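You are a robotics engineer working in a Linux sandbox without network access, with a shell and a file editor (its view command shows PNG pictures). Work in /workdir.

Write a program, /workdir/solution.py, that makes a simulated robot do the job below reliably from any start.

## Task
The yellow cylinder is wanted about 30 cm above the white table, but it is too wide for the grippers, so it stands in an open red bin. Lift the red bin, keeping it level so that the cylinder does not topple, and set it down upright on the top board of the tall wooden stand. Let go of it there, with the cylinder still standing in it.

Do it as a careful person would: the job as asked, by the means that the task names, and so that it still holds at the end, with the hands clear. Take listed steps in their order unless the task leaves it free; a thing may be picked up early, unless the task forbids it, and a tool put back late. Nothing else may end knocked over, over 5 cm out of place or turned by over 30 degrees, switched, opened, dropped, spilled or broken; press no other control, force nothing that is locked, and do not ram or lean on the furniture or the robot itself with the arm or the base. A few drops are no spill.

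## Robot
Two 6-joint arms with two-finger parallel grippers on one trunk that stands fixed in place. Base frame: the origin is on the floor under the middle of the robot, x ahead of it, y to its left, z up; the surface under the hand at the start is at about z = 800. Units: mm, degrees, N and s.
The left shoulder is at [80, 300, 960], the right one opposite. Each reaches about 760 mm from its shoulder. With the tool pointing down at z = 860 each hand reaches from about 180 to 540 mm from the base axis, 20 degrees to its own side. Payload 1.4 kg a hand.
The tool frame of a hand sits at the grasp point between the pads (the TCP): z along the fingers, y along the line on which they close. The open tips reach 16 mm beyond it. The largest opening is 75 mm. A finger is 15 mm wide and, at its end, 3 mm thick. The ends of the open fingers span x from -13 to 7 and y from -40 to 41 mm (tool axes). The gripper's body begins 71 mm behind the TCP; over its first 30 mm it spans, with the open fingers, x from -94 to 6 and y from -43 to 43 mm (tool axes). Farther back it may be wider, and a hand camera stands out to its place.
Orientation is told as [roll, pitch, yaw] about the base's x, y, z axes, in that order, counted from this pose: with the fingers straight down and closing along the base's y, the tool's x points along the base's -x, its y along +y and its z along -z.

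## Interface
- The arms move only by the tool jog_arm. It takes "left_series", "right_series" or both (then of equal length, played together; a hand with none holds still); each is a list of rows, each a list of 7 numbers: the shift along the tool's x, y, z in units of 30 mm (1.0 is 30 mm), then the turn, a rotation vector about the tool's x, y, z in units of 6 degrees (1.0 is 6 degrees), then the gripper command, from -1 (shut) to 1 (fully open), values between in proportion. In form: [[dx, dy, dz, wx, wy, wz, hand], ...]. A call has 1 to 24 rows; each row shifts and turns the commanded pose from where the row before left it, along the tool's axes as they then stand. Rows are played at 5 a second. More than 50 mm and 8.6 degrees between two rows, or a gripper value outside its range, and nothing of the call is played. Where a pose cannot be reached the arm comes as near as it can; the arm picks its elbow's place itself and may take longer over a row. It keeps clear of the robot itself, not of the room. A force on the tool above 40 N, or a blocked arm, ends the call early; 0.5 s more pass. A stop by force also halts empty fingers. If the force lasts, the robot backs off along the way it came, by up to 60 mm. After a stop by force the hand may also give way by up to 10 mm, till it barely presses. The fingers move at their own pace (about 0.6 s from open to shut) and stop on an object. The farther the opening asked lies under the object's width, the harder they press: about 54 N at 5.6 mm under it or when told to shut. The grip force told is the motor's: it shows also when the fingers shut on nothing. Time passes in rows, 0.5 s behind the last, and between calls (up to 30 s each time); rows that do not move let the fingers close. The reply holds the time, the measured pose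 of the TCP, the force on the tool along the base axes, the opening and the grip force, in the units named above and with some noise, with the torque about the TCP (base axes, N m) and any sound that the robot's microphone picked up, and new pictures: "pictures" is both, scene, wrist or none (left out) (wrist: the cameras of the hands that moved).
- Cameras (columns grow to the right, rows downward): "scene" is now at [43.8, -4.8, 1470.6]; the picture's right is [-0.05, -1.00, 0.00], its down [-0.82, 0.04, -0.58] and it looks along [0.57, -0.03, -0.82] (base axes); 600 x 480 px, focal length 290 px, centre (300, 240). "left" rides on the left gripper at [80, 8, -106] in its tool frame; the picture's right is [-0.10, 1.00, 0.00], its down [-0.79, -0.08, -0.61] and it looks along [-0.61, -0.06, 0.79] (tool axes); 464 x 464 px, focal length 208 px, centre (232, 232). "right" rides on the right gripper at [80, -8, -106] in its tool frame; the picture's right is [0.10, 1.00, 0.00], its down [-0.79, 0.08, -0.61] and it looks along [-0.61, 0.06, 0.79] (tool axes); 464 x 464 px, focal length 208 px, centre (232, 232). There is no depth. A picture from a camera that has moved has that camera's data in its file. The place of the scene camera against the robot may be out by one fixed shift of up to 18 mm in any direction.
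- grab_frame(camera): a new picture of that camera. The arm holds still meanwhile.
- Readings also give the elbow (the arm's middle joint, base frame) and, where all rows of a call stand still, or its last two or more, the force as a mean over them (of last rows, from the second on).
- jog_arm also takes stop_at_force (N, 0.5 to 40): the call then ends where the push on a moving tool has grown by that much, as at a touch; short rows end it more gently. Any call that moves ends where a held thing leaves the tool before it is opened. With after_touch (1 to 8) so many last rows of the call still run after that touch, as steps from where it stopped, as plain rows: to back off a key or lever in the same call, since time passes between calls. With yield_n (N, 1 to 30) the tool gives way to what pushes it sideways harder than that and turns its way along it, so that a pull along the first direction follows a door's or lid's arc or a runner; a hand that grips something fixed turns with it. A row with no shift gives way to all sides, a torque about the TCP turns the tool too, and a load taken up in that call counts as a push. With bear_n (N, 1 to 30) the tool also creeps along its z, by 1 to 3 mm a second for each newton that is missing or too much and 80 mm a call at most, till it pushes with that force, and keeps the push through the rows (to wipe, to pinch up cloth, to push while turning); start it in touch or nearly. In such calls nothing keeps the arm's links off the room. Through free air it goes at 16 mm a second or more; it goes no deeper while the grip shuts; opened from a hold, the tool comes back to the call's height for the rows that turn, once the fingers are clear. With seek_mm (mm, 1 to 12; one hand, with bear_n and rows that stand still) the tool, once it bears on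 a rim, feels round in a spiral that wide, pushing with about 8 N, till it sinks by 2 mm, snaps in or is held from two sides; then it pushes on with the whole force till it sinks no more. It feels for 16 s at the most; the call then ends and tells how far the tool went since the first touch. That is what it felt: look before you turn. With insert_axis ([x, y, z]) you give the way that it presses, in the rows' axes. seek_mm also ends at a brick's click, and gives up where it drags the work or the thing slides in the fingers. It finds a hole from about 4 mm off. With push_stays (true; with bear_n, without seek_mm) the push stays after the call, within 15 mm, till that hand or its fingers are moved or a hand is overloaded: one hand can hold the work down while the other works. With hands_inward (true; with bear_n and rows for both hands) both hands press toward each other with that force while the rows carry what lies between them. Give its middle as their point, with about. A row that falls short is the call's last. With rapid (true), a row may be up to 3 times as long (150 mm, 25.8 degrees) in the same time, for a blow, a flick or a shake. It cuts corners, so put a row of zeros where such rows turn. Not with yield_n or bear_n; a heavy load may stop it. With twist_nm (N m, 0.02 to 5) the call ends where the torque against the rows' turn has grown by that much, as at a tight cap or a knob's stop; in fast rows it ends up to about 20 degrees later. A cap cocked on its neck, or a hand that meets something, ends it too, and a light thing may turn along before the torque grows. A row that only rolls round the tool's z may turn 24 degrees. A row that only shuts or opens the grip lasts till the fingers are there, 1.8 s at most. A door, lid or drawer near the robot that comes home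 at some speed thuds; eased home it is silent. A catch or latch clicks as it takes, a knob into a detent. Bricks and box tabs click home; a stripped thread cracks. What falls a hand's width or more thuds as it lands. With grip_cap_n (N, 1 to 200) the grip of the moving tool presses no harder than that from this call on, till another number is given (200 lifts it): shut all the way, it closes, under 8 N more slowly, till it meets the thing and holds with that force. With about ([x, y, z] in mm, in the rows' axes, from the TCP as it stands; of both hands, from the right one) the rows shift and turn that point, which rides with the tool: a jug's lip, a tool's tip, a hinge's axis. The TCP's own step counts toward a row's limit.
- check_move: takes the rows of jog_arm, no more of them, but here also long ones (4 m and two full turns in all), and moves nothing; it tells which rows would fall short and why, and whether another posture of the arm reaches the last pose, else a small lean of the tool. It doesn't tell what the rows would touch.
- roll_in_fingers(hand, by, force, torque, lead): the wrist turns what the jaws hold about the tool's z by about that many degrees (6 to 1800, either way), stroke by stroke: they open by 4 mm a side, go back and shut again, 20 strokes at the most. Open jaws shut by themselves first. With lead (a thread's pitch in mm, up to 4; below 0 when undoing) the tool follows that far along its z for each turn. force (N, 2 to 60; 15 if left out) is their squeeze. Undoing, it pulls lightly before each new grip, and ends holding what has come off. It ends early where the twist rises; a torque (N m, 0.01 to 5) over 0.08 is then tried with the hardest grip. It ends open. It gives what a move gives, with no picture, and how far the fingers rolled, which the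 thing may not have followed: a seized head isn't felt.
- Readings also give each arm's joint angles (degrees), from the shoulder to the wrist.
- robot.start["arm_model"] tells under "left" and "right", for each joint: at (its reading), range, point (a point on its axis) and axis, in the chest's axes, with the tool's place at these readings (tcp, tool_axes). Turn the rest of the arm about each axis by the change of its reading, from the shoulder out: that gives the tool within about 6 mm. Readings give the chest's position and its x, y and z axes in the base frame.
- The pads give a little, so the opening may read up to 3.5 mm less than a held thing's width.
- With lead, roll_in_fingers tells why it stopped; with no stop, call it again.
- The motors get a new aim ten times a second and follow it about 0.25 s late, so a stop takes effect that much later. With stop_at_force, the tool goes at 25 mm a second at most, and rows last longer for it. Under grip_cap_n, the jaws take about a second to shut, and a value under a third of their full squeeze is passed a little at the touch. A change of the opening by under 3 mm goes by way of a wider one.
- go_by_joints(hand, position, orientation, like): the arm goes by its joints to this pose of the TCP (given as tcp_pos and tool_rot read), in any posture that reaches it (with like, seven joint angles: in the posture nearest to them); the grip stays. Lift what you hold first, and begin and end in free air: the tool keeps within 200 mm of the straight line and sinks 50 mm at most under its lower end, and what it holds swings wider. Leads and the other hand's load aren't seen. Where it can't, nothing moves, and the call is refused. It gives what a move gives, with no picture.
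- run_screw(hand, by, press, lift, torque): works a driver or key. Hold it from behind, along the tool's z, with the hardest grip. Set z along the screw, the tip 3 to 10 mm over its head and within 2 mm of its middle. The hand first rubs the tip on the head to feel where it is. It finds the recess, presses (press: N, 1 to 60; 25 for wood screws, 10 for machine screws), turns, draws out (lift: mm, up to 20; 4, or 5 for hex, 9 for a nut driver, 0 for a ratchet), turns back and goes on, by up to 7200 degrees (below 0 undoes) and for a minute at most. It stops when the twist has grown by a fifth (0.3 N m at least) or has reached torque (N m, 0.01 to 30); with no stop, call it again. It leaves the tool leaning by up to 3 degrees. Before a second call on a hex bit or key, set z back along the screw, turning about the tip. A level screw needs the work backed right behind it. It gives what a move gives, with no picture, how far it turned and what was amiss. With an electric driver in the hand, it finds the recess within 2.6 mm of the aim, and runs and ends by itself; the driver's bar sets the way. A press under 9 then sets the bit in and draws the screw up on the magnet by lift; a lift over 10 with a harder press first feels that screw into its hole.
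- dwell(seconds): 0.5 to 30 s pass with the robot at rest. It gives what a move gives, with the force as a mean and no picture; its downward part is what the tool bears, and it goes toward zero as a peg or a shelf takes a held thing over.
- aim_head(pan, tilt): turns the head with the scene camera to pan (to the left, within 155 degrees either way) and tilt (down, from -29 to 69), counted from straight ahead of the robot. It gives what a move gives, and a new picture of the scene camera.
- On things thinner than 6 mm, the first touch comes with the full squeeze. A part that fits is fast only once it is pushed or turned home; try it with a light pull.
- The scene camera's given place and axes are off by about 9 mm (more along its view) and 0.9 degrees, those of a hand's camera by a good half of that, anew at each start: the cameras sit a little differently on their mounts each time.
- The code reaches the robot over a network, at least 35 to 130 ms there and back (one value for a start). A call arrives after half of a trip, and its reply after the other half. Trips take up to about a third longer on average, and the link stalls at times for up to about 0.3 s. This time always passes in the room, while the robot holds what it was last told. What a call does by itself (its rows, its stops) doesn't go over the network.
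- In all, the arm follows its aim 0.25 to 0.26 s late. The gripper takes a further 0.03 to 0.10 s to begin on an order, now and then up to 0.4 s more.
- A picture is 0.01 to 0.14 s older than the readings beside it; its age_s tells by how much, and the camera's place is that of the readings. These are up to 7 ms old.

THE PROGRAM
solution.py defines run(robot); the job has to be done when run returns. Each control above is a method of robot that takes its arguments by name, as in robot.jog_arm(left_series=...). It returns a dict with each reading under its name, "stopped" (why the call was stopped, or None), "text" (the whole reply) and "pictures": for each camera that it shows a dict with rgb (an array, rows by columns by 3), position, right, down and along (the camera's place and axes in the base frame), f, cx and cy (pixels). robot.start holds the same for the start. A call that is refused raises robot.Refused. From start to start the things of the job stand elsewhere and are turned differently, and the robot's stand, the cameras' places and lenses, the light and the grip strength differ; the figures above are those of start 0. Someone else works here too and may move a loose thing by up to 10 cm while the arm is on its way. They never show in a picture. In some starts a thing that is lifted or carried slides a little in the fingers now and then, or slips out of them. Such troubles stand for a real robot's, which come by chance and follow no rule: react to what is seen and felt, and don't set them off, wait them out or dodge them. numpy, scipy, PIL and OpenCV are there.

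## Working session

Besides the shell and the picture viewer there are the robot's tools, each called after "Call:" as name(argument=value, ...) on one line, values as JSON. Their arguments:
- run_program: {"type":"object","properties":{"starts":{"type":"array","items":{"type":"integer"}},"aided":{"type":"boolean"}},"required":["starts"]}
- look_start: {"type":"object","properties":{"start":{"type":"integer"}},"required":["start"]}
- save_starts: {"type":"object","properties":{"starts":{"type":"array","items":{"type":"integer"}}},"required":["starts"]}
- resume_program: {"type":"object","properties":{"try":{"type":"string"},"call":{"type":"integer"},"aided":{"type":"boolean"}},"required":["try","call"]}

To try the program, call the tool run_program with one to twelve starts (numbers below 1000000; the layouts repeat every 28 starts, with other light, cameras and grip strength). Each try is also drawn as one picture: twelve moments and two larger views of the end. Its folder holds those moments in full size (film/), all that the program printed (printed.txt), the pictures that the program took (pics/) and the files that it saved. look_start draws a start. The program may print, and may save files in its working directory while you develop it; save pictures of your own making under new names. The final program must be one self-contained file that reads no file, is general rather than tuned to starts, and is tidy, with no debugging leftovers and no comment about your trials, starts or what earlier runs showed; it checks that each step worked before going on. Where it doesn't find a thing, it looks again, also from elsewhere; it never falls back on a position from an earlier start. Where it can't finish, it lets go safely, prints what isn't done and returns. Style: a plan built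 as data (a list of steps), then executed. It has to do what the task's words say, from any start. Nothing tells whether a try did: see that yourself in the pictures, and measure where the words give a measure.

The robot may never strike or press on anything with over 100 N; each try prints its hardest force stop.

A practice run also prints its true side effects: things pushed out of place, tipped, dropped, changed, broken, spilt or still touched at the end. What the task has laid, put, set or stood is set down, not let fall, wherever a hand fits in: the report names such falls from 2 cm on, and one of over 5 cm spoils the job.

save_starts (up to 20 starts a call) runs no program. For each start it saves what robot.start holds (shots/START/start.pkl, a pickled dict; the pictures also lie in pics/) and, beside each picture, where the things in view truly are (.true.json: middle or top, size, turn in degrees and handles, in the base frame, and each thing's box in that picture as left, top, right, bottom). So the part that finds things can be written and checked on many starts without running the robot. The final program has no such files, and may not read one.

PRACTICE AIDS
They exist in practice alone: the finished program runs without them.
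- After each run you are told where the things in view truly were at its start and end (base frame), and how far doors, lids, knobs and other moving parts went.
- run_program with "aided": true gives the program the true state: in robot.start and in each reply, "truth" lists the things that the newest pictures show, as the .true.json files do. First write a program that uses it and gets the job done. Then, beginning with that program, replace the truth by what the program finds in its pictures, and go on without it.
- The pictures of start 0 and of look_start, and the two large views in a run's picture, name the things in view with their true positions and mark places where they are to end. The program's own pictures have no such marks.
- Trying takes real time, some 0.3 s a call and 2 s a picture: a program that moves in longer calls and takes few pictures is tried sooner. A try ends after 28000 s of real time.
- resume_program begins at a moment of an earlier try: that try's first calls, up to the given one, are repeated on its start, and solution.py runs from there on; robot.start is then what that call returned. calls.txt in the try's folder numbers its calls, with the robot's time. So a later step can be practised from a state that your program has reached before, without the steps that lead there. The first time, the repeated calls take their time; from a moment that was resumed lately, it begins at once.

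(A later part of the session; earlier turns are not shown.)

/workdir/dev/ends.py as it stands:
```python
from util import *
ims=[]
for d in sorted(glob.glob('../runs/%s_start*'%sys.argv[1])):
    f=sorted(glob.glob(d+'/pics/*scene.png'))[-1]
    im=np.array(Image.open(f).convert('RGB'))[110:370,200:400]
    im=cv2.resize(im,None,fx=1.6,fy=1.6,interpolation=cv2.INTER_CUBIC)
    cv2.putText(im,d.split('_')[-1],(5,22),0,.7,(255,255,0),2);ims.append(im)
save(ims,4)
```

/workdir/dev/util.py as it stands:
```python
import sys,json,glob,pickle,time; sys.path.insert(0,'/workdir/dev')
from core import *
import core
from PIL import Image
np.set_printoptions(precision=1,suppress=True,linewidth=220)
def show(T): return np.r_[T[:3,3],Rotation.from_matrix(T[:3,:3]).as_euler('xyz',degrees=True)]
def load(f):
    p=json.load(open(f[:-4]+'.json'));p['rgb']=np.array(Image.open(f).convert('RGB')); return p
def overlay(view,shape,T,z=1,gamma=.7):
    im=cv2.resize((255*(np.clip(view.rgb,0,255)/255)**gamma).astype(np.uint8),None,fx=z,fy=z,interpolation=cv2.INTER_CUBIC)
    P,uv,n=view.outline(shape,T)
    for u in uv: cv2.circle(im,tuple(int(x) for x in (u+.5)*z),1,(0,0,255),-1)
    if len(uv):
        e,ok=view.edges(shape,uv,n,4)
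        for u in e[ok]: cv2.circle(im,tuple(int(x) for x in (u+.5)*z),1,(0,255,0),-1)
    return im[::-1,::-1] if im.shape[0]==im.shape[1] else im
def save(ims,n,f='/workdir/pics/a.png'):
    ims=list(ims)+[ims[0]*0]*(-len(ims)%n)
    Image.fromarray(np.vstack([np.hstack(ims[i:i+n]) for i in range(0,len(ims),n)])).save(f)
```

View /workdir/pics/a.png

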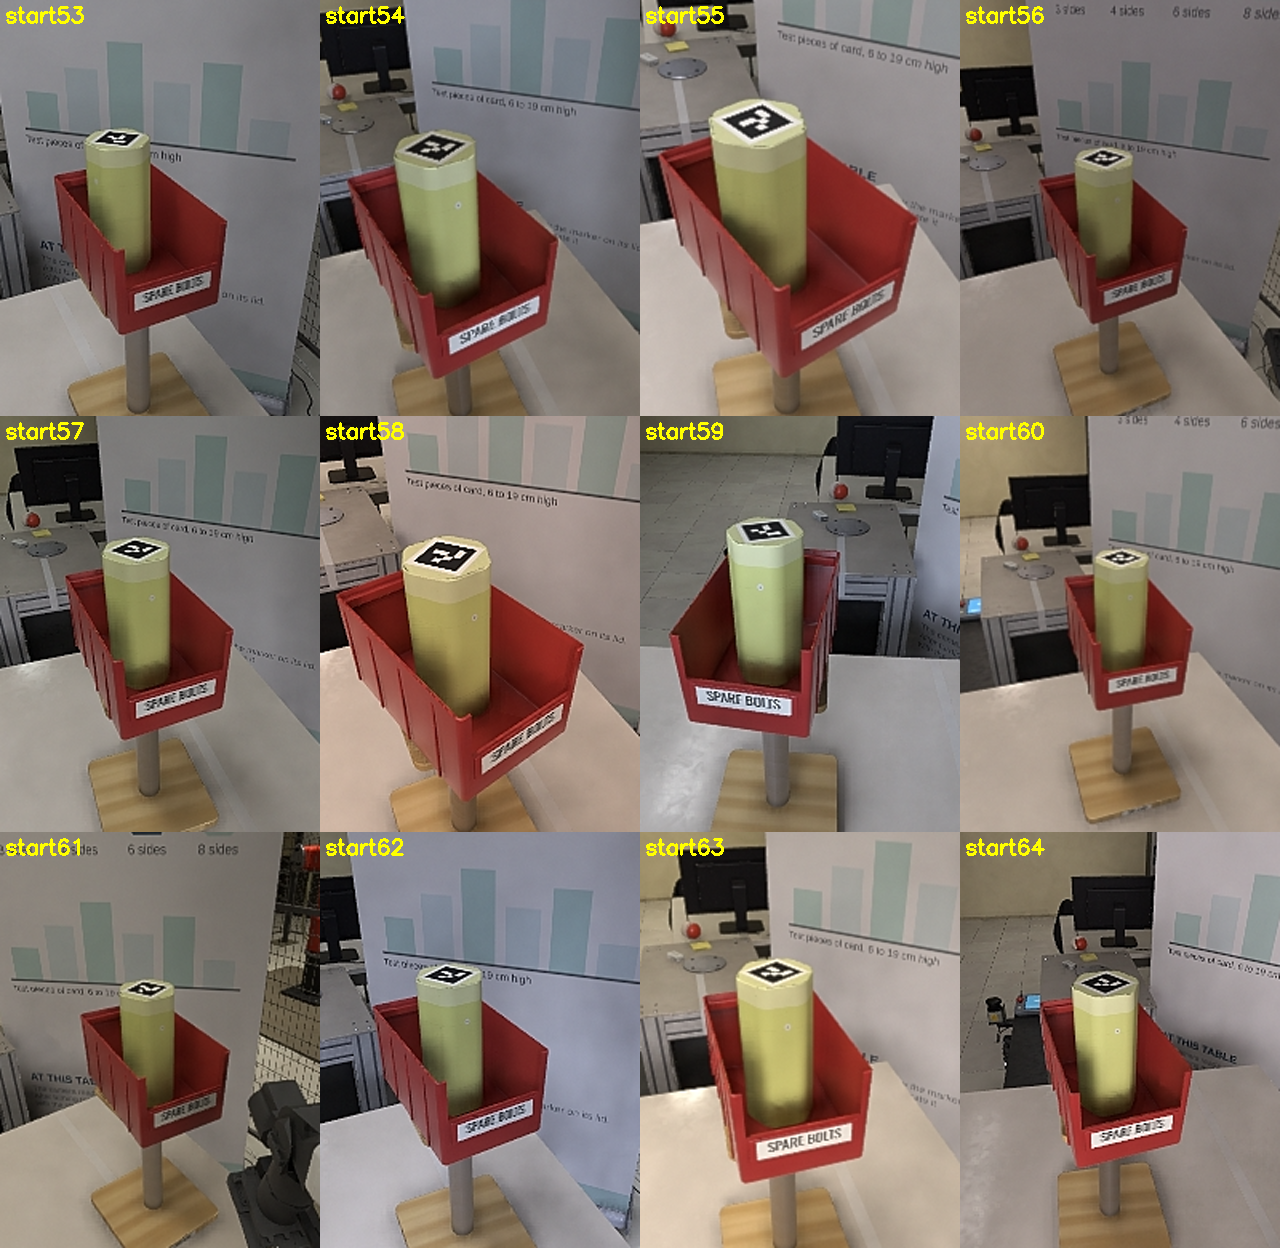

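View /workdir/runs/036_start55/film.png

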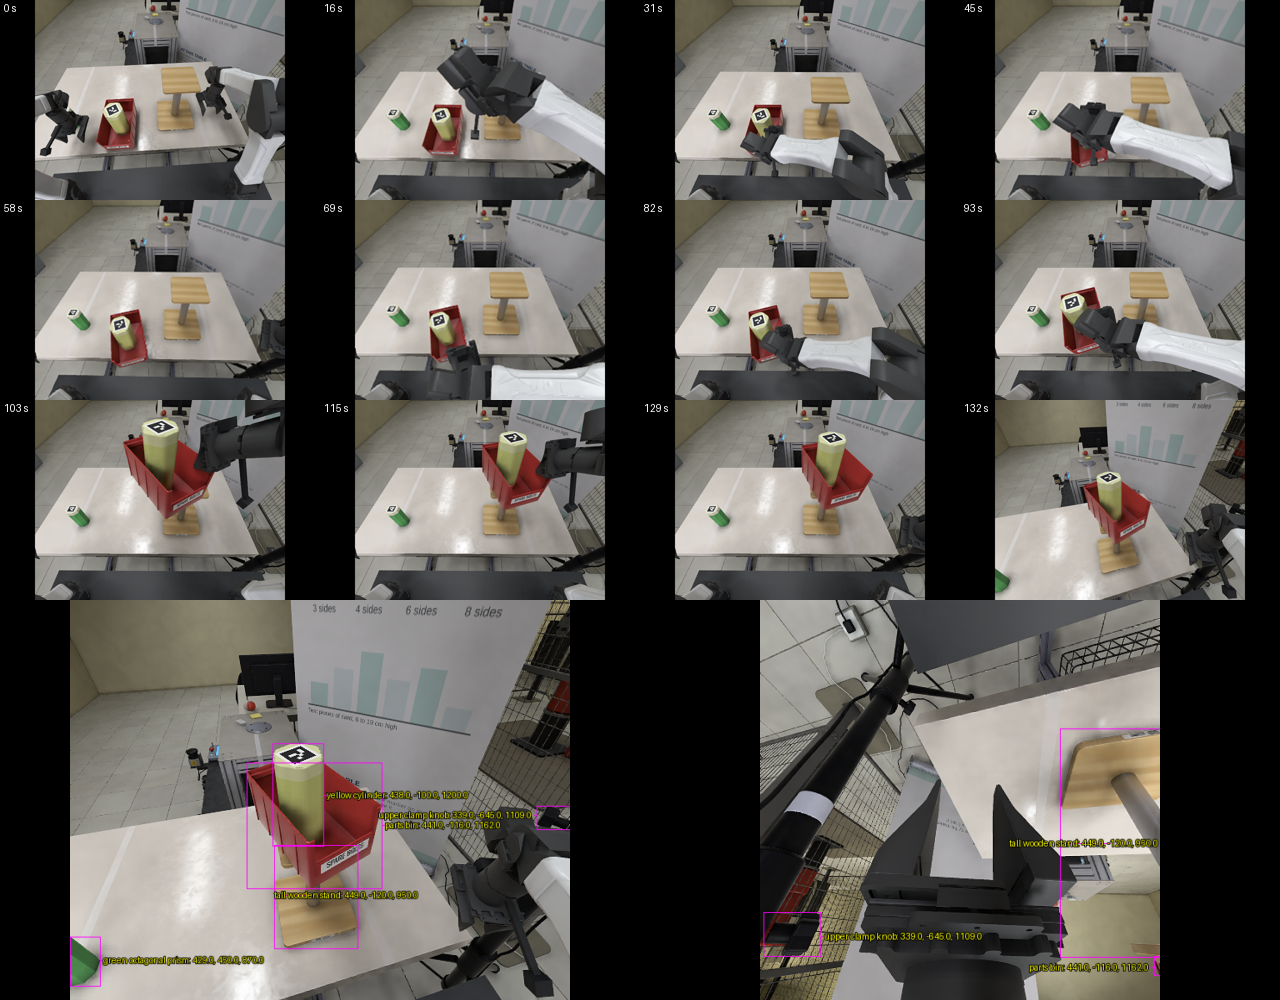

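Call:
run_program(starts=[65,66,67,68,69,70,71,72,73,74,75,76])

```text
start 65: the program ran to its end; ended at 124 s after 74 calls; force stops 0; side effects: none; picture: runs/037_start65/film.png
truly, at the start (base frame, mm): parts bin middle [500.0, 235.0, 862.0], turned -90.0 degrees; top of the tall wooden stand top [570.0, -65.0, 1100.0], turned -90.0 degrees; yellow cylinder middle [500.0, 235.0, 900.0], turned -90.0 degrees; tall wooden stand middle [570.0, -65.0, 950.0], turned -90.0 degrees; green octagonal prism middle [550.0, 505.0, 870.0], turned -90.0 degrees
truly, at the end (base frame, mm): parts bin middle [558.0, -63.0, 1162.0], turned -78.0 degrees; top of the tall wooden stand top [570.0, -65.0, 1100.0], turned -90.0 degrees; upper clamp knob middle [389.0, -695.0, 1109.0], turned to 0.0 degrees (shut 0.0, open 180.0); green octagonal prism middle [550.0, 505.0, 870.0], turned -90.0 degrees
truly, parts that move: upper clamp knob turns from 0 (shut) to 180 (open) degrees: 0 at the start, 0 to 0 on the way, 0 at the end
Could not carry the bin over the board: the right arm stopped in row 9 (right hand): the held thing left the tool; the commanded pose is now the measured one.
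Done: the bin stands on the top board with the cylinder upright in it.

start 66: the program ran to its end; ended at 76 s after 47 calls; force stops 0; side effects: none; picture: runs/037_start66/film.png
truly, at the start (base frame, mm): parts bin middle [570.0, 80.0, 862.0], turned -90.0 degrees; top of the tall wooden stand top [640.0, -220.0, 1100.0], turned -90.0 degrees; green octagonal prism middle [620.0, 350.0, 870.0], turned -90.0 degrees; tall wooden stand middle [640.0, -220.0, 950.0], turned -90.0 degrees; yellow cylinder middle [570.0, 80.0, 900.0], turned -90.0 degrees
truly, at the end (base frame, mm): parts bin middle [635.0, -219.0, 1162.0], turned -91.0 degrees; upper clamp knob middle [339.0, -745.0, 1109.0], turned to 0.0 degrees (shut 0.0, open 180.0)
truly, parts that move: upper clamp knob turns from 0 (shut) to 180 (open) degrees: 0 at the start, 0 to 0 on the way, 0 at the end
Done: the bin stands on the top board with the cylinder upright in it.

start 67: the program ran to its end; ended at 110 s after 103 calls; force stops 0; side effects: none; picture: runs/037_start67/film.png
truly, at the start (base frame, mm): parts bin middle [550.0, 216.0, 862.0], turned -90.0 degrees; top of the tall wooden stand top [620.0, -84.0, 1100.0], turned -90.0 degrees; yellow cylinder middle [550.0, 216.0, 900.0], turned -90.0 degrees; green octagonal prism middle [600.0, 486.0, 870.0], turned -90.0 degrees; tall wooden stand middle [620.0, -84.0, 950.0], turned -90.0 degrees
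truly, at the end (base frame, mm): parts bin middle [606.0, -82.0, 1162.0], turned -82.0 degrees; upper clamp knob middle [439.0, -645.0, 1109.0], turned to 0.0 degrees (shut 0.0, open 180.0)
truly, parts that move: upper clamp knob turns from 0 (shut) to 180 (open) degrees: 0 at the start, 0 to 0 on the way, 0 at the end
Done: the bin stands on the top board with the cylinder upright in it.

start 68: the program ran to its end; ended at 74 s after 49 calls; force stops 0; side effects: none; picture: runs/037_start68/film.png
truly, at the start (base frame, mm): parts bin middle [450.0, -49.0, 862.0], turned -90.0 degrees; top of the tall wooden stand top [520.0, -349.0, 1100.0], turned -90.0 degrees; green octagonal prism middle [500.0, 221.0, 870.0], turned -90.0 degrees; tall wooden stand middle [520.0, -349.0, 950.0], turned -90.0 degrees; yellow cylinder middle [450.0, -49.0, 900.0], turned -90.0 degrees
truly, at the end (base frame, mm): parts bin middle [519.0, -345.0, 1162.0], turned -98.0 degrees; tall wooden stand middle [520.0, -349.0, 950.0], turned -90.0 degrees; upper clamp knob middle [339.0, -695.0, 1109.0], turned to 0.0 degrees (shut 0.0, open 180.0); yellow cylinder middle [519.0, -345.0, 1200.0], turned -98.0 degrees; green octagonal prism middle [500.0, 221.0, 870.0], turned -90.0 degrees
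truly, parts that move: upper clamp knob turns from 0 (shut) to 180 (open) degrees: 0 at the start, 0 to 0 on the way, 0 at the end; camera swivel turns from -75 (shut) to 30 (open) degrees: -0 at the start, -0 to -0 on the way, -0 at the end; depth camera turns from 0 (shut) to 35 (open) degrees: 20 at the start, 20 to 20 on the way, 20 at the end
Done: the bin stands on the top board with the cylinder upright in it.

start 69: the program ran to its end; ended at 122 s after 92 calls; force stops 0; side effects: none; picture: runs/037_start69/film.png
truly, at the start (base frame, mm): parts bin middle [450.0, 332.0, 862.0], turned -90.0 degrees; top of the tall wooden stand top [520.0, 32.0, 1100.0], turned -90.0 degrees; green octagonal prism middle [500.0, 602.0, 870.0], turned -90.0 degrees; yellow cylinder middle [450.0, 332.0, 900.0], turned -90.0 degrees; tall wooden stand middle [520.0, 32.0, 950.0], turned -90.0 degrees
truly, at the end (base frame, mm): parts bin middle [511.0, 31.0, 1162.0], turned -105.0 degrees; upper clamp knob middle [339.0, -645.0, 1109.0], turned to 0.0 degrees (shut 0.0, open 180.0); green octagonal prism middle [500.0, 602.0, 870.0], turned -90.0 degrees
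truly, parts that move: upper clamp knob turns from 0 (shut) to 180 (open) degrees: 0 at the start, 0 to 0 on the way, 0 at the end
Could not lift the bin and level it: the bin is not in the fingers.
Done: the bin stands on the top board with the cylinder upright in it.

start 70: the program ran to its end; ended at 123 s after 72 calls; force stops 0; side effects: none; picture: runs/037_start70/film.png
truly, at the start (base frame, mm): parts bin middle [407.0, 130.0, 862.0], turned -90.0 degrees; top of the tall wooden stand top [477.0, -170.0, 1100.0], turned -90.0 degrees; green octagonal prism middle [457.0, 400.0, 870.0], turned -90.0 degrees; tall wooden stand middle [477.0, -170.0, 950.0], turned -90.0 degrees; yellow cylinder middle [407.0, 130.0, 900.0], turned -90.0 degrees
truly, at the end (base frame, mm): parts bin middle [475.0, -165.0, 1162.0], turned -86.0 degrees; green octagonal prism middle [457.0, 400.0, 870.0], turned -90.0 degrees; tall wooden stand middle [477.0, -170.0, 950.0], turned -90.0 degrees; upper clamp knob middle [389.0, -695.0, 1109.0], turned to 0.0 degrees (shut 0.0, open 180.0); yellow cylinder middle [480.0, -167.0, 1200.0], turned -83.0 degrees
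truly, parts that move: upper clamp knob turns from 0 (shut) to 180 (open) degrees: 0 at the start, 0 to 0 on the way, 0 at the end
Could not lift the bin and level it: the right arm stopped in row 15 (right hand): the held thing left the tool; the commanded pose is now the measured one.
Done: the bin stands on the top board with the cylinder upright in it.

start 71: the program ran to its end; ended at 80 s after 53 calls; force stops 0; side effects: none; picture: runs/037_start71/film.png
truly, at the start (base frame, mm): parts bin middle [550.0, 5.0, 862.0], turned -90.0 degrees; top of the tall wooden stand top [620.0, -295.0, 1100.0], turned -90.0 degrees; green octagonal prism middle [600.0, 275.0, 870.0], turned -90.0 degrees; tall wooden stand middle [620.0, -295.0, 950.0], turned -90.0 degrees; yellow cylinder middle [550.0, 5.0, 900.0], turned -90.0 degrees
truly, at the end (base frame, mm): parts bin middle [615.0, -289.0, 1162.0], turned -94.0 degrees; upper clamp knob middle [439.0, -695.0, 1109.0], turned to 0.0 degrees (shut 0.0, open 180.0); tall wooden stand middle [620.0, -295.0, 950.0], turned -90.0 degrees; yellow cylinder middle [615.0, -290.0, 1200.0], turned -95.0 degrees
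truly, parts that move: upper clamp knob turns from 0 (shut) to 180 (open) degrees: 0 at the start, 0 to 0 on the way, 0 at the end; depth camera turns from 0 (shut) to 35 (open) degrees: 20 at the start, 20 to 20 on the way, 20 at the end
Done: the bin stands on the top board with the cylinder upright in it.

start 72: the program ran to its end; ended at 81 s after 51 calls; force stops 0; side effects: none; picture: runs/037_start72/film.png
truly, at the start (base frame, mm): parts bin middle [450.0, 212.0, 862.0], turned -90.0 degrees; top of the tall wooden stand top [520.0, -88.0, 1100.0], turned -90.0 degrees; yellow cylinder middle [450.0, 212.0, 900.0], turned -90.0 degrees; tall wooden stand middle [520.0, -88.0, 950.0], turned -90.0 degrees; green octagonal prism middle [500.0, 482.0, 870.0], turned -90.0 degrees
truly, at the end (base frame, mm): parts bin middle [517.0, -84.0, 1162.0], turned -88.0 degrees; upper clamp knob middle [339.0, -645.0, 1109.0], turned to 0.0 degrees (shut 0.0, open 180.0); green octagonal prism middle [500.0, 482.0, 870.0], turned -90.0 degrees; tall wooden stand middle [520.0, -88.0, 950.0], turned -90.0 degrees
truly, parts that move: upper clamp knob turns from 0 (shut) to 180 (open) degrees: 0 at the start, 0 to 0 on the way, 0 at the end
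Done: the bin stands on the top board with the cylinder upright in it.

start 73: the program ran to its end; ended at 77 s after 50 calls; force stops 0; side effects: none; picture: runs/037_start73/film.png
truly, at the start (base frame, mm): parts bin middle [550.0, 119.0, 862.0], turned -90.0 degrees; top of the tall wooden stand top [620.0, -181.0, 1100.0], turned -90.0 degrees; green octagonal prism middle [600.0, 389.0, 870.0], turned -90.0 degrees; yellow cylinder middle [550.0, 119.0, 900.0], turned -90.0 degrees; tall wooden stand middle [620.0, -181.0, 950.0], turned -90.0 degrees; upper clamp knob middle [439.0, -645.0, 1109.0], turned to 0.0 degrees (shut 0.0, open 180.0)
truly, at the end (base frame, mm): parts bin middle [612.0, -177.0, 1162.0], turned -86.0 degrees; upper clamp knob middle [439.0, -645.0, 1109.0], turned to 0.0 degrees (shut 0.0, open 180.0)
truly, parts that move: upper clamp knob turns from 0 (shut) to 180 (open) degrees: 0 at the start, 0 to 0 on the way, 0 at the end
Done: the bin stands on the top board with the cylinder upright in it.

start 74: the program ran to its end; ended at 75 s after 47 calls; force stops 0; side effects: none; picture: runs/037_start74/film.png
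truly, at the start (base frame, mm): parts bin middle [525.0, 130.0, 862.0], turned -90.0 degrees; top of the tall wooden stand top [595.0, -170.0, 1100.0], turned -90.0 degrees; green octagonal prism middle [575.0, 400.0, 870.0], turned -90.0 degrees; yellow cylinder middle [525.0, 130.0, 900.0], turned -90.0 degrees; tall wooden stand middle [595.0, -170.0, 950.0], turned -90.0 degrees
truly, at the end (base frame, mm): parts bin middle [605.0, -175.0, 1162.0], turned -85.0 degrees; top of the tall wooden stand top [595.0, -170.0, 1100.0], turned -90.0 degrees; upper clamp knob middle [339.0, -695.0, 1109.0], turned to 0.0 degrees (shut 0.0, open 180.0); tall wooden stand middle [595.0, -170.0, 950.0], turned -90.0 degrees
truly, parts that move: upper clamp knob turns from 0 (shut) to 180 (open) degrees: 0 at the start, 0 to 0 on the way, 0 at the end
Done: the bin stands on the top board with the cylinder upright in it.

start 75: the program ran to its end; ended at 74 s after 46 calls; force stops 0; side effects: none; picture: runs/037_start75/film.png
truly, at the start (base frame, mm): parts bin middle [500.0, 96.0, 862.0], turned -90.0 degrees; top of the tall wooden stand top [570.0, -204.0, 1100.0], turned -90.0 degrees; green octagonal prism middle [550.0, 366.0, 870.0], turned -90.0 degrees; yellow cylinder middle [500.0, 96.0, 900.0], turned -90.0 degrees; tall wooden stand middle [570.0, -204.0, 950.0], turned -90.0 degrees
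truly, at the end (base frame, mm): parts bin middle [563.0, -199.0, 1162.0], turned -88.0 degrees; top of the tall wooden stand top [570.0, -204.0, 1100.0], turned -90.0 degrees; upper clamp knob middle [389.0, -695.0, 1109.0], turned to 0.0 degrees (shut 0.0, open 180.0); tall wooden stand middle [570.0, -204.0, 950.0], turned -90.0 degrees; yellow cylinder middle [564.0, -200.0, 1200.0], turned -89.0 degrees; green octagonal prism middle [550.0, 366.0, 870.0], turned -90.0 degrees
truly, parts that move: upper clamp knob turns from 0 (shut) to 180 (open) degrees: 0 at the start, 0 to 0 on the way, 0 at the end
Done: the bin stands on the top board with the cylinder upright in it.

start 76: the program ran to its end; ended at 83 s after 49 calls; force stops 0; side effects: none; picture: runs/037_start76/film.png
truly, at the start (base frame, mm): parts bin middle [450.0, 236.0, 862.0], turned -90.0 degrees; top of the tall wooden stand top [520.0, -64.0, 1100.0], turned -90.0 degrees; yellow cylinder middle [450.0, 236.0, 900.0], turned -90.0 degrees; tall wooden stand middle [520.0, -64.0, 950.0], turned -90.0 degrees; green octagonal prism middle [500.0, 506.0, 870.0], turned -90.0 degrees
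truly, at the end (base frame, mm): parts bin middle [517.0, -67.0, 1162.0], turned -86.0 degrees; green octagonal prism middle [500.0, 506.0, 870.0], turned -90.0 degrees; upper clamp knob middle [339.0, -745.0, 1109.0], turned to 0.0 degrees (shut 0.0, open 180.0); tall wooden stand middle [520.0, -64.0, 950.0], turned -90.0 degrees
truly, parts that move: upper clamp knob turns from 0 (shut) to 180 (open) degrees: 0 at the start, 0 to 0 on the way, 0 at the end
Done: the bin stands on the top board with the cylinder upright in it.
```

Call:
run_program(starts=[77,78,79,80,81,82,83,84,85,86,87,88])

```text
start 77: the program ran to its end; ended at 78 s after 49 calls; force stops 0; side effects: none; picture: runs/038_start77/film.png
truly, at the start (base frame, mm): parts bin middle [550.0, 4.0, 862.0], turned -90.0 degrees; top of the tall wooden stand top [620.0, -296.0, 1100.0], turned -90.0 degrees; green octagonal prism middle [600.0, 274.0, 870.0], turned -90.0 degrees; tall wooden stand middle [620.0, -296.0, 950.0], turned -90.0 degrees; yellow cylinder middle [550.0, 4.0, 900.0], turned -90.0 degrees
truly, at the end (base frame, mm): parts bin middle [612.0, -287.0, 1162.0], turned -95.0 degrees; upper clamp knob middle [439.0, -695.0, 1109.0], turned to 0.0 degrees (shut 0.0, open 180.0); tall wooden stand middle [620.0, -296.0, 950.0], turned -90.0 degrees
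truly, parts that move: camera swivel turns from -75 (shut) to 30 (open) degrees: -0 at the start, -0 to -0 on the way, -0 at the end; upper clamp knob turns from 0 (shut) to 180 (open) degrees: 0 at the start, 0 to 0 on the way, 0 at the end; depth camera turns from 0 (shut) to 35 (open) degrees: 20 at the start, 20 to 20 on the way, 20 at the end
Done: the bin stands on the top board with the cylinder upright in it.

start 78: the program ran to its end; ended at 72 s after 45 calls; force stops 0; side effects: none; picture: runs/038_start78/film.png
truly, at the start (base frame, mm): parts bin middle [500.0, -38.0, 862.0], turned -90.0 degrees; top of the tall wooden stand top [570.0, -338.0, 1100.0], turned -90.0 degrees; green octagonal prism middle [550.0, 232.0, 870.0], turned -90.0 degrees; tall wooden stand middle [570.0, -338.0, 950.0], turned -90.0 degrees; yellow cylinder middle [500.0, -38.0, 900.0], turned -90.0 degrees
truly, at the end (base frame, mm): parts bin middle [570.0, -334.0, 1162.0], turned -96.0 degrees; tall wooden stand middle [570.0, -338.0, 950.0], turned -90.0 degrees; yellow cylinder middle [571.0, -332.0, 1200.0], turned -96.0 degrees; upper clamp knob middle [389.0, -745.0, 1109.0], turned to 0.0 degrees (shut 0.0, open 180.0)
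truly, parts that move: camera swivel turns from -75 (shut) to 30 (open) degrees: -0 at the start, -0 to -0 on the way, -0 at the end; upper clamp knob turns from 0 (shut) to 180 (open) degrees: 0 at the start, 0 to 0 on the way, 0 at the end
Done: the bin stands on the top board with the cylinder upright in it.

start 79: the program ran to its end; ended at 76 s after 51 calls; force stops 0; side effects: none; picture: runs/038_start79/film.png
truly, at the start (base frame, mm): parts bin middle [500.0, 345.0, 862.0], turned -90.0 degrees; top of the tall wooden stand top [570.0, 45.0, 1100.0], turned -90.0 degrees; green octagonal prism middle [550.0, 615.0, 870.0], turned -90.0 degrees; yellow cylinder middle [500.0, 345.0, 900.0], turned -90.0 degrees; tall wooden stand middle [570.0, 45.0, 950.0], turned -90.0 degrees
truly, at the end (base frame, mm): parts bin middle [559.0, 45.0, 1162.0], turned -97.0 degrees; upper clamp knob middle [389.0, -645.0, 1109.0], turned to 0.0 degrees (shut 0.0, open 180.0)
truly, parts that move: upper clamp knob turns from 0 (shut) to 180 (open) degrees: 0 at the start, 0 to 0 on the way, 0 at the end
Done: the bin stands on the top board with the cylinder upright in it.

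start 80: the program ran to its end; ended at 87 s after 54 calls; force stops 0; side effects: none; picture: runs/038_start80/film.png
truly, at the start (base frame, mm): parts bin middle [550.0, 30.0, 862.0], turned -90.0 degrees; top of the tall wooden stand top [620.0, -270.0, 1100.0], turned -90.0 degrees; green octagonal prism middle [600.0, 300.0, 870.0], turned -90.0 degrees; tall wooden stand middle [620.0, -270.0, 950.0], turned -90.0 degrees; yellow cylinder middle [550.0, 30.0, 900.0], turned -90.0 degrees
truly, at the end (base frame, mm): parts bin middle [613.0, -263.0, 1162.0], turned -93.0 degrees; top of the tall wooden stand top [620.0, -270.0, 1100.0], turned -90.0 degrees; tall wooden stand middle [620.0, -270.0, 950.0], turned -90.0 degrees; upper clamp knob middle [439.0, -745.0, 1109.0], turned to 0.0 degrees (shut 0.0, open 180.0)
truly, parts that move: upper clamp knob turns from 0 (shut) to 180 (open) degrees: 0 at the start, 0 to 0 on the way, 0 at the end
Done: the bin stands on the top board with the cylinder upright in it.

start 81: the program ran to its end; ended at 87 s after 73 calls; force stops 0; side effects: none; picture: runs/038_start81/film.png
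truly, at the start (base frame, mm): parts bin middle [550.0, 2.0, 862.0], turned -90.0 degrees; top of the tall wooden stand top [620.0, -298.0, 1100.0], turned -90.0 degrees; green octagonal prism middle [600.0, 272.0, 870.0], turned -90.0 degrees; tall wooden stand middle [620.0, -298.0, 950.0], turned -90.0 degrees; yellow cylinder middle [550.0, 2.0, 900.0], turned -90.0 degrees; upper clamp knob middle [439.0, -645.0, 1109.0], turned to 0.0 degrees (shut 0.0, open 180.0)
truly, at the end (base frame, mm): parts bin middle [608.0, -290.0, 1162.0], turned -96.0 degrees; upper clamp knob middle [439.0, -645.0, 1109.0], turned to 0.0 degrees (shut 0.0, open 180.0); tall wooden stand middle [620.0, -298.0, 950.0], turned -90.0 degrees; yellow cylinder middle [609.0, -289.0, 1200.0], turned -96.0 degrees
truly, parts that move: upper clamp knob turns from 0 (shut) to 180 (open) degrees: 0 at the start, 0 to 0 on the way, 0 at the end; camera swivel turns from -75 (shut) to 30 (open) degrees: -0 at the start, -0 to -0 on the way, -0 at the end; depth camera turns from 0 (shut) to 35 (open) degrees: 20 at the start, 20 to 20 on the way, 20 at the end; capture button slides from 0 (shut) to 3 (open) mm: -0 at the start, -0 to -0 on the way, -0 at the end; camera power switch slides from 0 (shut) to 10 (open) mm: 10 at the start, 10 to 10 on the way, 10 at the end
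Done: the bin stands on the top board with the cylinder upright in it.

start 82: the program ran to its end; ended at 85 s after 51 calls; force stops 0; side effects: none; picture: runs/038_start82/film.png
truly, at the start (base frame, mm): parts bin middle [379.0, 180.0, 862.0], turned -90.0 degrees; top of the tall wooden stand top [449.0, -120.0, 1100.0], turned -90.0 degrees; green octagonal prism middle [429.0, 450.0, 870.0], turned -90.0 degrees; tall wooden stand middle [449.0, -120.0, 950.0], turned -90.0 degrees; yellow cylinder middle [379.0, 180.0, 900.0], turned -90.0 degrees
truly, at the end (base frame, mm): parts bin middle [445.0, -118.0, 1162.0], turned -78.0 degrees; upper clamp knob middle [339.0, -645.0, 1109.0], turned to 0.0 degrees (shut 0.0, open 180.0); green octagonal prism middle [429.0, 450.0, 870.0], turned -90.0 degrees; tall wooden stand middle [449.0, -120.0, 950.0], turned -90.0 degrees; yellow cylinder middle [446.0, -118.0, 1200.0], turned -78.0 degrees
truly, parts that move: upper clamp knob turns from 0 (shut) to 180 (open) degrees: 0 at the start, 0 to 0 on the way, 0 at the end
Done: the bin stands on the top board with the cylinder upright in it.

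start 83: the program ran to its end; ended at 80 s after 45 calls; force stops 0; side effects: none; picture: runs/038_start83/film.png
truly, at the start (base frame, mm): parts bin middle [379.0, 180.0, 862.0], turned -90.0 degrees; top of the tall wooden stand top [449.0, -120.0, 1100.0], turned -90.0 degrees; green octagonal prism middle [429.0, 450.0, 870.0], turned -90.0 degrees; tall wooden stand middle [449.0, -120.0, 950.0], turned -90.0 degrees; yellow cylinder middle [379.0, 180.0, 900.0], turned -90.0 degrees
truly, at the end (base frame, mm): parts bin middle [444.0, -116.0, 1162.0], turned -81.0 degrees; upper clamp knob middle [339.0, -645.0, 1109.0], turned to 0.0 degrees (shut 0.0, open 180.0); green octagonal prism middle [429.0, 450.0, 870.0], turned -90.0 degrees; tall wooden stand middle [449.0, -120.0, 950.0], turned -90.0 degrees; yellow cylinder middle [444.0, -117.0, 1200.0], turned -81.0 degrees
truly, parts that move: upper clamp knob turns from 0 (shut) to 180 (open) degrees: 0 at the start, 0 to 0 on the way, 0 at the end
Done: the bin stands on the top board with the cylinder upright in it.

start 84: the program ran to its end; ended at 74 s after 46 calls; force stops 0; side effects: none; picture: runs/038_start84/film.png
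truly, at the start (base frame, mm): parts bin middle [450.0, 91.0, 862.0], turned -90.0 degrees; top of the tall wooden stand top [520.0, -209.0, 1100.0], turned -90.0 degrees; green octagonal prism middle [500.0, 361.0, 870.0], turned -90.0 degrees; tall wooden stand middle [520.0, -209.0, 950.0], turned -90.0 degrees; yellow cylinder middle [450.0, 91.0, 900.0], turned -90.0 degrees; upper clamp knob middle [339.0, -645.0, 1109.0], turned to 0.0 degrees (shut 0.0, open 180.0)
truly, at the end (base frame, mm): parts bin middle [517.0, -205.0, 1162.0], turned -86.0 degrees; top of the tall wooden stand top [520.0, -209.0, 1100.0], turned -90.0 degrees; upper clamp knob middle [339.0, -645.0, 1109.0], turned to 0.0 degrees (shut 0.0, open 180.0); tall wooden stand middle [520.0, -209.0, 950.0], turned -90.0 degrees; yellow cylinder middle [518.0, -204.0, 1200.0], turned -86.0 degrees; green octagonal prism middle [500.0, 361.0, 870.0], turned -90.0 degrees
truly, parts that move: upper clamp knob turns from 0 (shut) to 180 (open) degrees: 0 at the start, 0 to 0 on the way, 0 at the end
Done: the bin stands on the top board with the cylinder upright in it.

start 85: the program ran to its end; ended at 122 s after 71 calls; force stops 0; side effects: none; picture: runs/038_start85/film.png
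truly, at the start (base frame, mm): parts bin middle [477.0, 130.0, 862.0], turned -90.0 degrees; top of the tall wooden stand top [547.0, -170.0, 1100.0], turned -90.0 degrees; green octagonal prism middle [527.0, 400.0, 870.0], turned -90.0 degrees; yellow cylinder middle [477.0, 130.0, 900.0], turned -90.0 degrees; tall wooden stand middle [547.0, -170.0, 950.0], turned -90.0 degrees
truly, at the end (base frame, mm): parts bin middle [547.0, -167.0, 1162.0], turned -81.0 degrees; top of the tall wooden stand top [547.0, -170.0, 1100.0], turned -90.0 degrees; upper clamp knob middle [439.0, -695.0, 1109.0], turned to 0.0 degrees (shut 0.0, open 180.0); tall wooden stand middle [547.0, -170.0, 950.0], turned -90.0 degrees; green octagonal prism middle [527.0, 400.0, 870.0], turned -90.0 degrees
truly, parts that move: upper clamp knob turns from 0 (shut) to 180 (open) degrees: 0 at the start, 0 to 0 on the way, 0 at the end
Could not carry the bin over the board: the right arm stopped in row 10 (right hand): the held thing left the tool; the commanded pose is now the measured one.
Done: the bin stands on the top board with the cylinder upright in it.

start 86: the program ran to its end; ended at 86 s after 48 calls; force stops 0; side effects: none; picture: runs/038_start86/film.png
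truly, at the start (base frame, mm): parts bin middle [339.0, 130.0, 862.0], turned -90.0 degrees; top of the tall wooden stand top [409.0, -170.0, 1100.0], turned -90.0 degrees; green octagonal prism middle [389.0, 400.0, 870.0], turned -90.0 degrees; tall wooden stand middle [409.0, -170.0, 950.0], turned -90.0 degrees; yellow cylinder middle [339.0, 130.0, 900.0], turned -90.0 degrees
truly, at the end (base frame, mm): parts bin middle [403.0, -165.0, 1162.0], turned -77.0 degrees; green octagonal prism middle [389.0, 400.0, 870.0], turned -90.0 degrees; tall wooden stand middle [409.0, -170.0, 950.0], turned -90.0 degrees; yellow cylinder middle [402.0, -165.0, 1200.0], turned -77.0 degrees; upper clamp knob middle [339.0, -695.0, 1109.0], turned to 0.0 degrees (shut 0.0, open 180.0)
truly, parts that move: upper clamp knob turns from 0 (shut) to 180 (open) degrees: 0 at the start, 0 to 0 on the way, 0 at the end
Done: the bin stands on the top board with the cylinder upright in it.

start 87: the program ran to its end; ended at 81 s after 54 calls; force stops 0; side effects: none; picture: runs/038_start87/film.png
truly, at the start (base frame, mm): parts bin middle [500.0, 368.0, 862.0], turned -90.0 degrees; top of the tall wooden stand top [570.0, 68.0, 1100.0], turned -90.0 degrees; green octagonal prism middle [550.0, 638.0, 870.0], turned -90.0 degrees; yellow cylinder middle [500.0, 368.0, 900.0], turned -90.0 degrees; tall wooden stand middle [570.0, 68.0, 950.0], turned -90.0 degrees
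truly, at the end (base frame, mm): parts bin middle [563.0, 67.0, 1162.0], turned -98.0 degrees; upper clamp knob middle [389.0, -645.0, 1109.0], turned to 0.0 degrees (shut 0.0, open 180.0)
truly, parts that move: upper clamp knob turns from 0 (shut) to 180 (open) degrees: 0 at the start, 0 to 0 on the way, 0 at the end
Done: the bin stands on the top board with the cylinder upright in it.

start 88: the program ran to its end; ended at 79 s after 44 calls; force stops 0; side effects: none; picture: runs/038_start88/film.png
truly, at the start (base frame, mm): parts bin middle [549.0, 80.0, 862.0], turned -90.0 degrees; top of the tall wooden stand top [619.0, -220.0, 1100.0], turned -90.0 degrees; green octagonal prism middle [599.0, 350.0, 870.0], turned -90.0 degrees; tall wooden stand middle [619.0, -220.0, 950.0], turned -90.0 degrees; yellow cylinder middle [549.0, 80.0, 900.0], turned -90.0 degrees
truly, at the end (base frame, mm): parts bin middle [610.0, -214.0, 1162.0], turned -90.0 degrees; upper clamp knob middle [389.0, -745.0, 1109.0], turned to 0.0 degrees (shut 0.0, open 180.0); tall wooden stand middle [619.0, -220.0, 950.0], turned -90.0 degrees
truly, parts that move: upper clamp knob turns from 0 (shut) to 180 (open) degrees: 0 at the start, 0 to 0 on the way, 0 at the end
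Done: the bin stands on the top board with the cylinder upright in it.
```

```bash
cd /workdir/dev; python ends.py 037; cp ../pics/a.png ../pics/ends37.png; python ends.py 038; cp ../pics/a.png ../pics/ends38.png; cd ..; cmp solution.py runs/038_start88/solution.py && cmp solution.py runs/036_start53/solution.py && echo same; grep -c "Could not" runs/03[678]_start*/printed.txt | grep -v ":0"; for s in 036_start53 036_start55 036_start62 037_start65 037_start70 038_start85; do echo $s; grep -n -i "left the tool\|stopped" runs/$s/calls.txt | cut -c1-260; done; head -5 runs/036_start55/calls.txt | cut -c1-200
```

```text
same
runs/036_start53/printed.txt:3
runs/036_start55/printed.txt:1
runs/036_start62/printed.txt:1
runs/037_start65/printed.txt:1
runs/037_start69/printed.txt:1
runs/037_start70/printed.txt:1
runs/038_start85/printed.txt:1
036_start53
036_start55
036_start62
037_start65
037_start70
038_start85
1 2.9 s aim_head
2 9.6 s jog_arm
3 16.4 s jog_arm
4 19.8 s jog_arm
5 19.9 s grab_frame
```

View /workdir/pics/ends37.png

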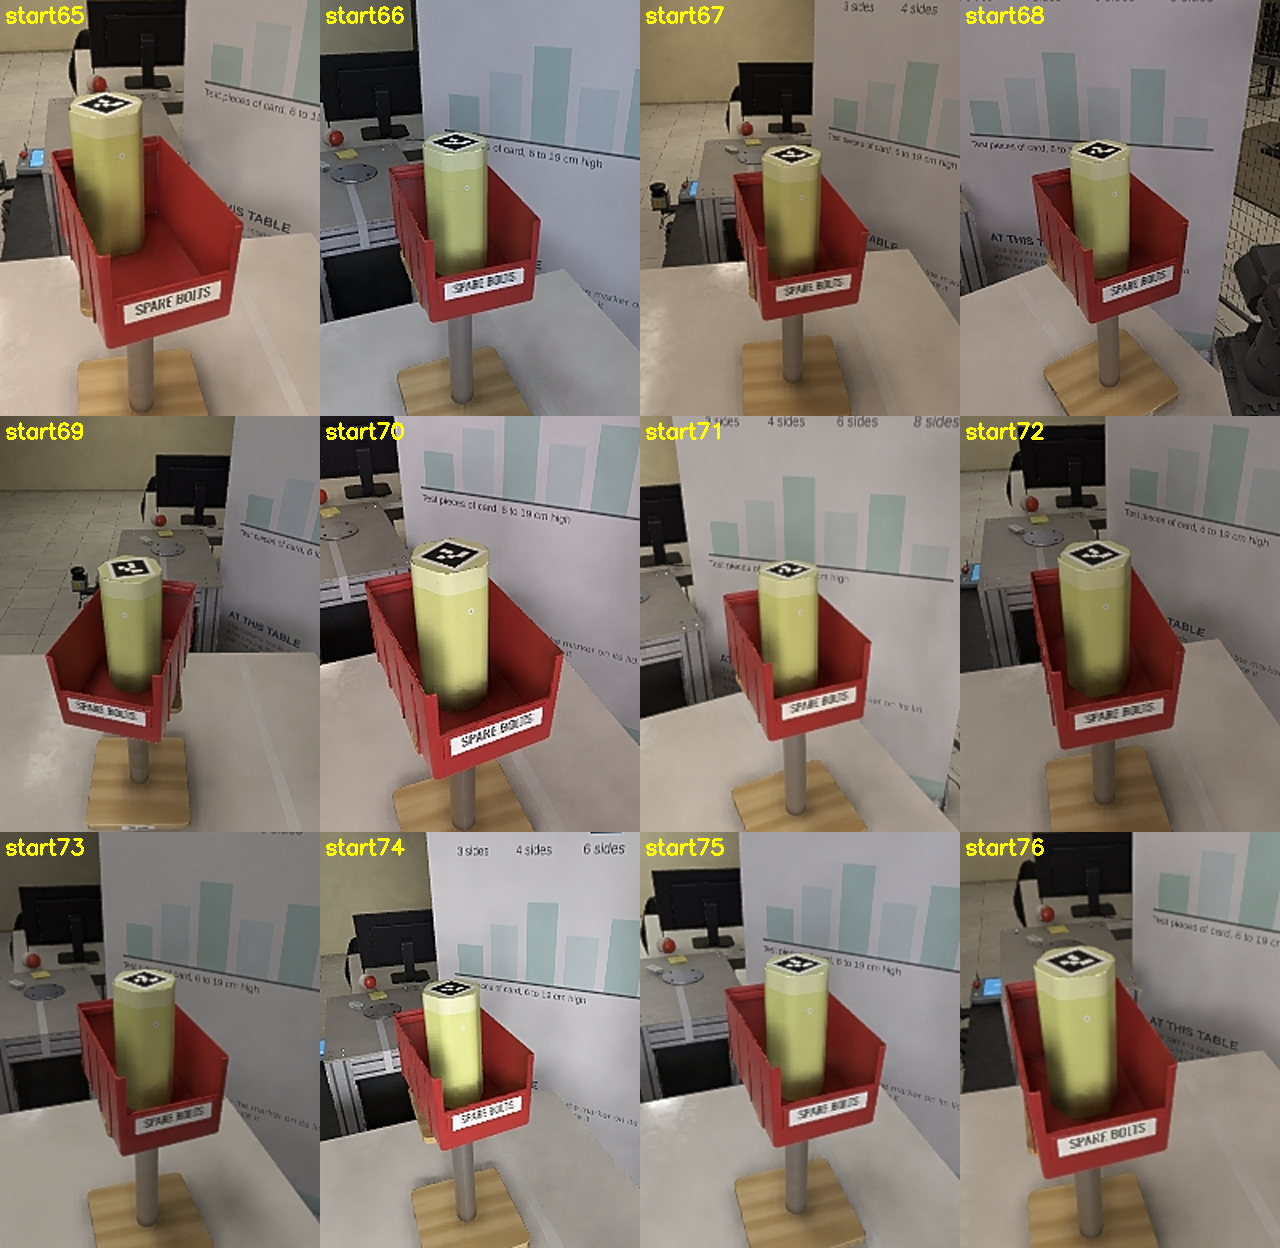

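View /workdir/pics/ends38.png

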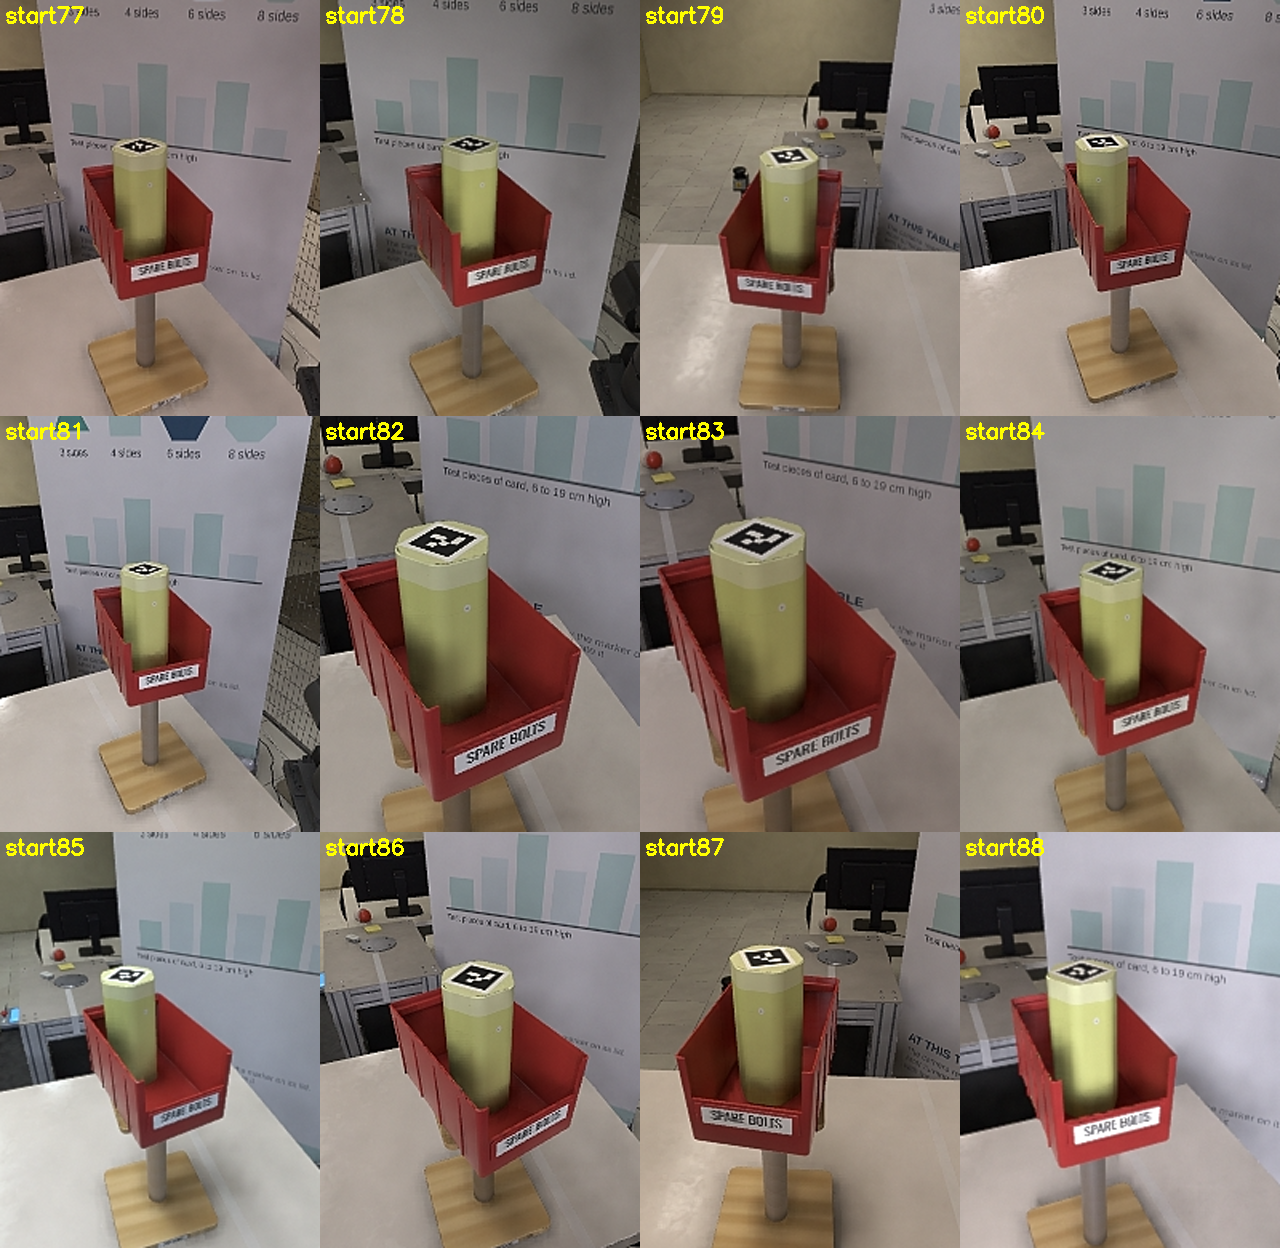

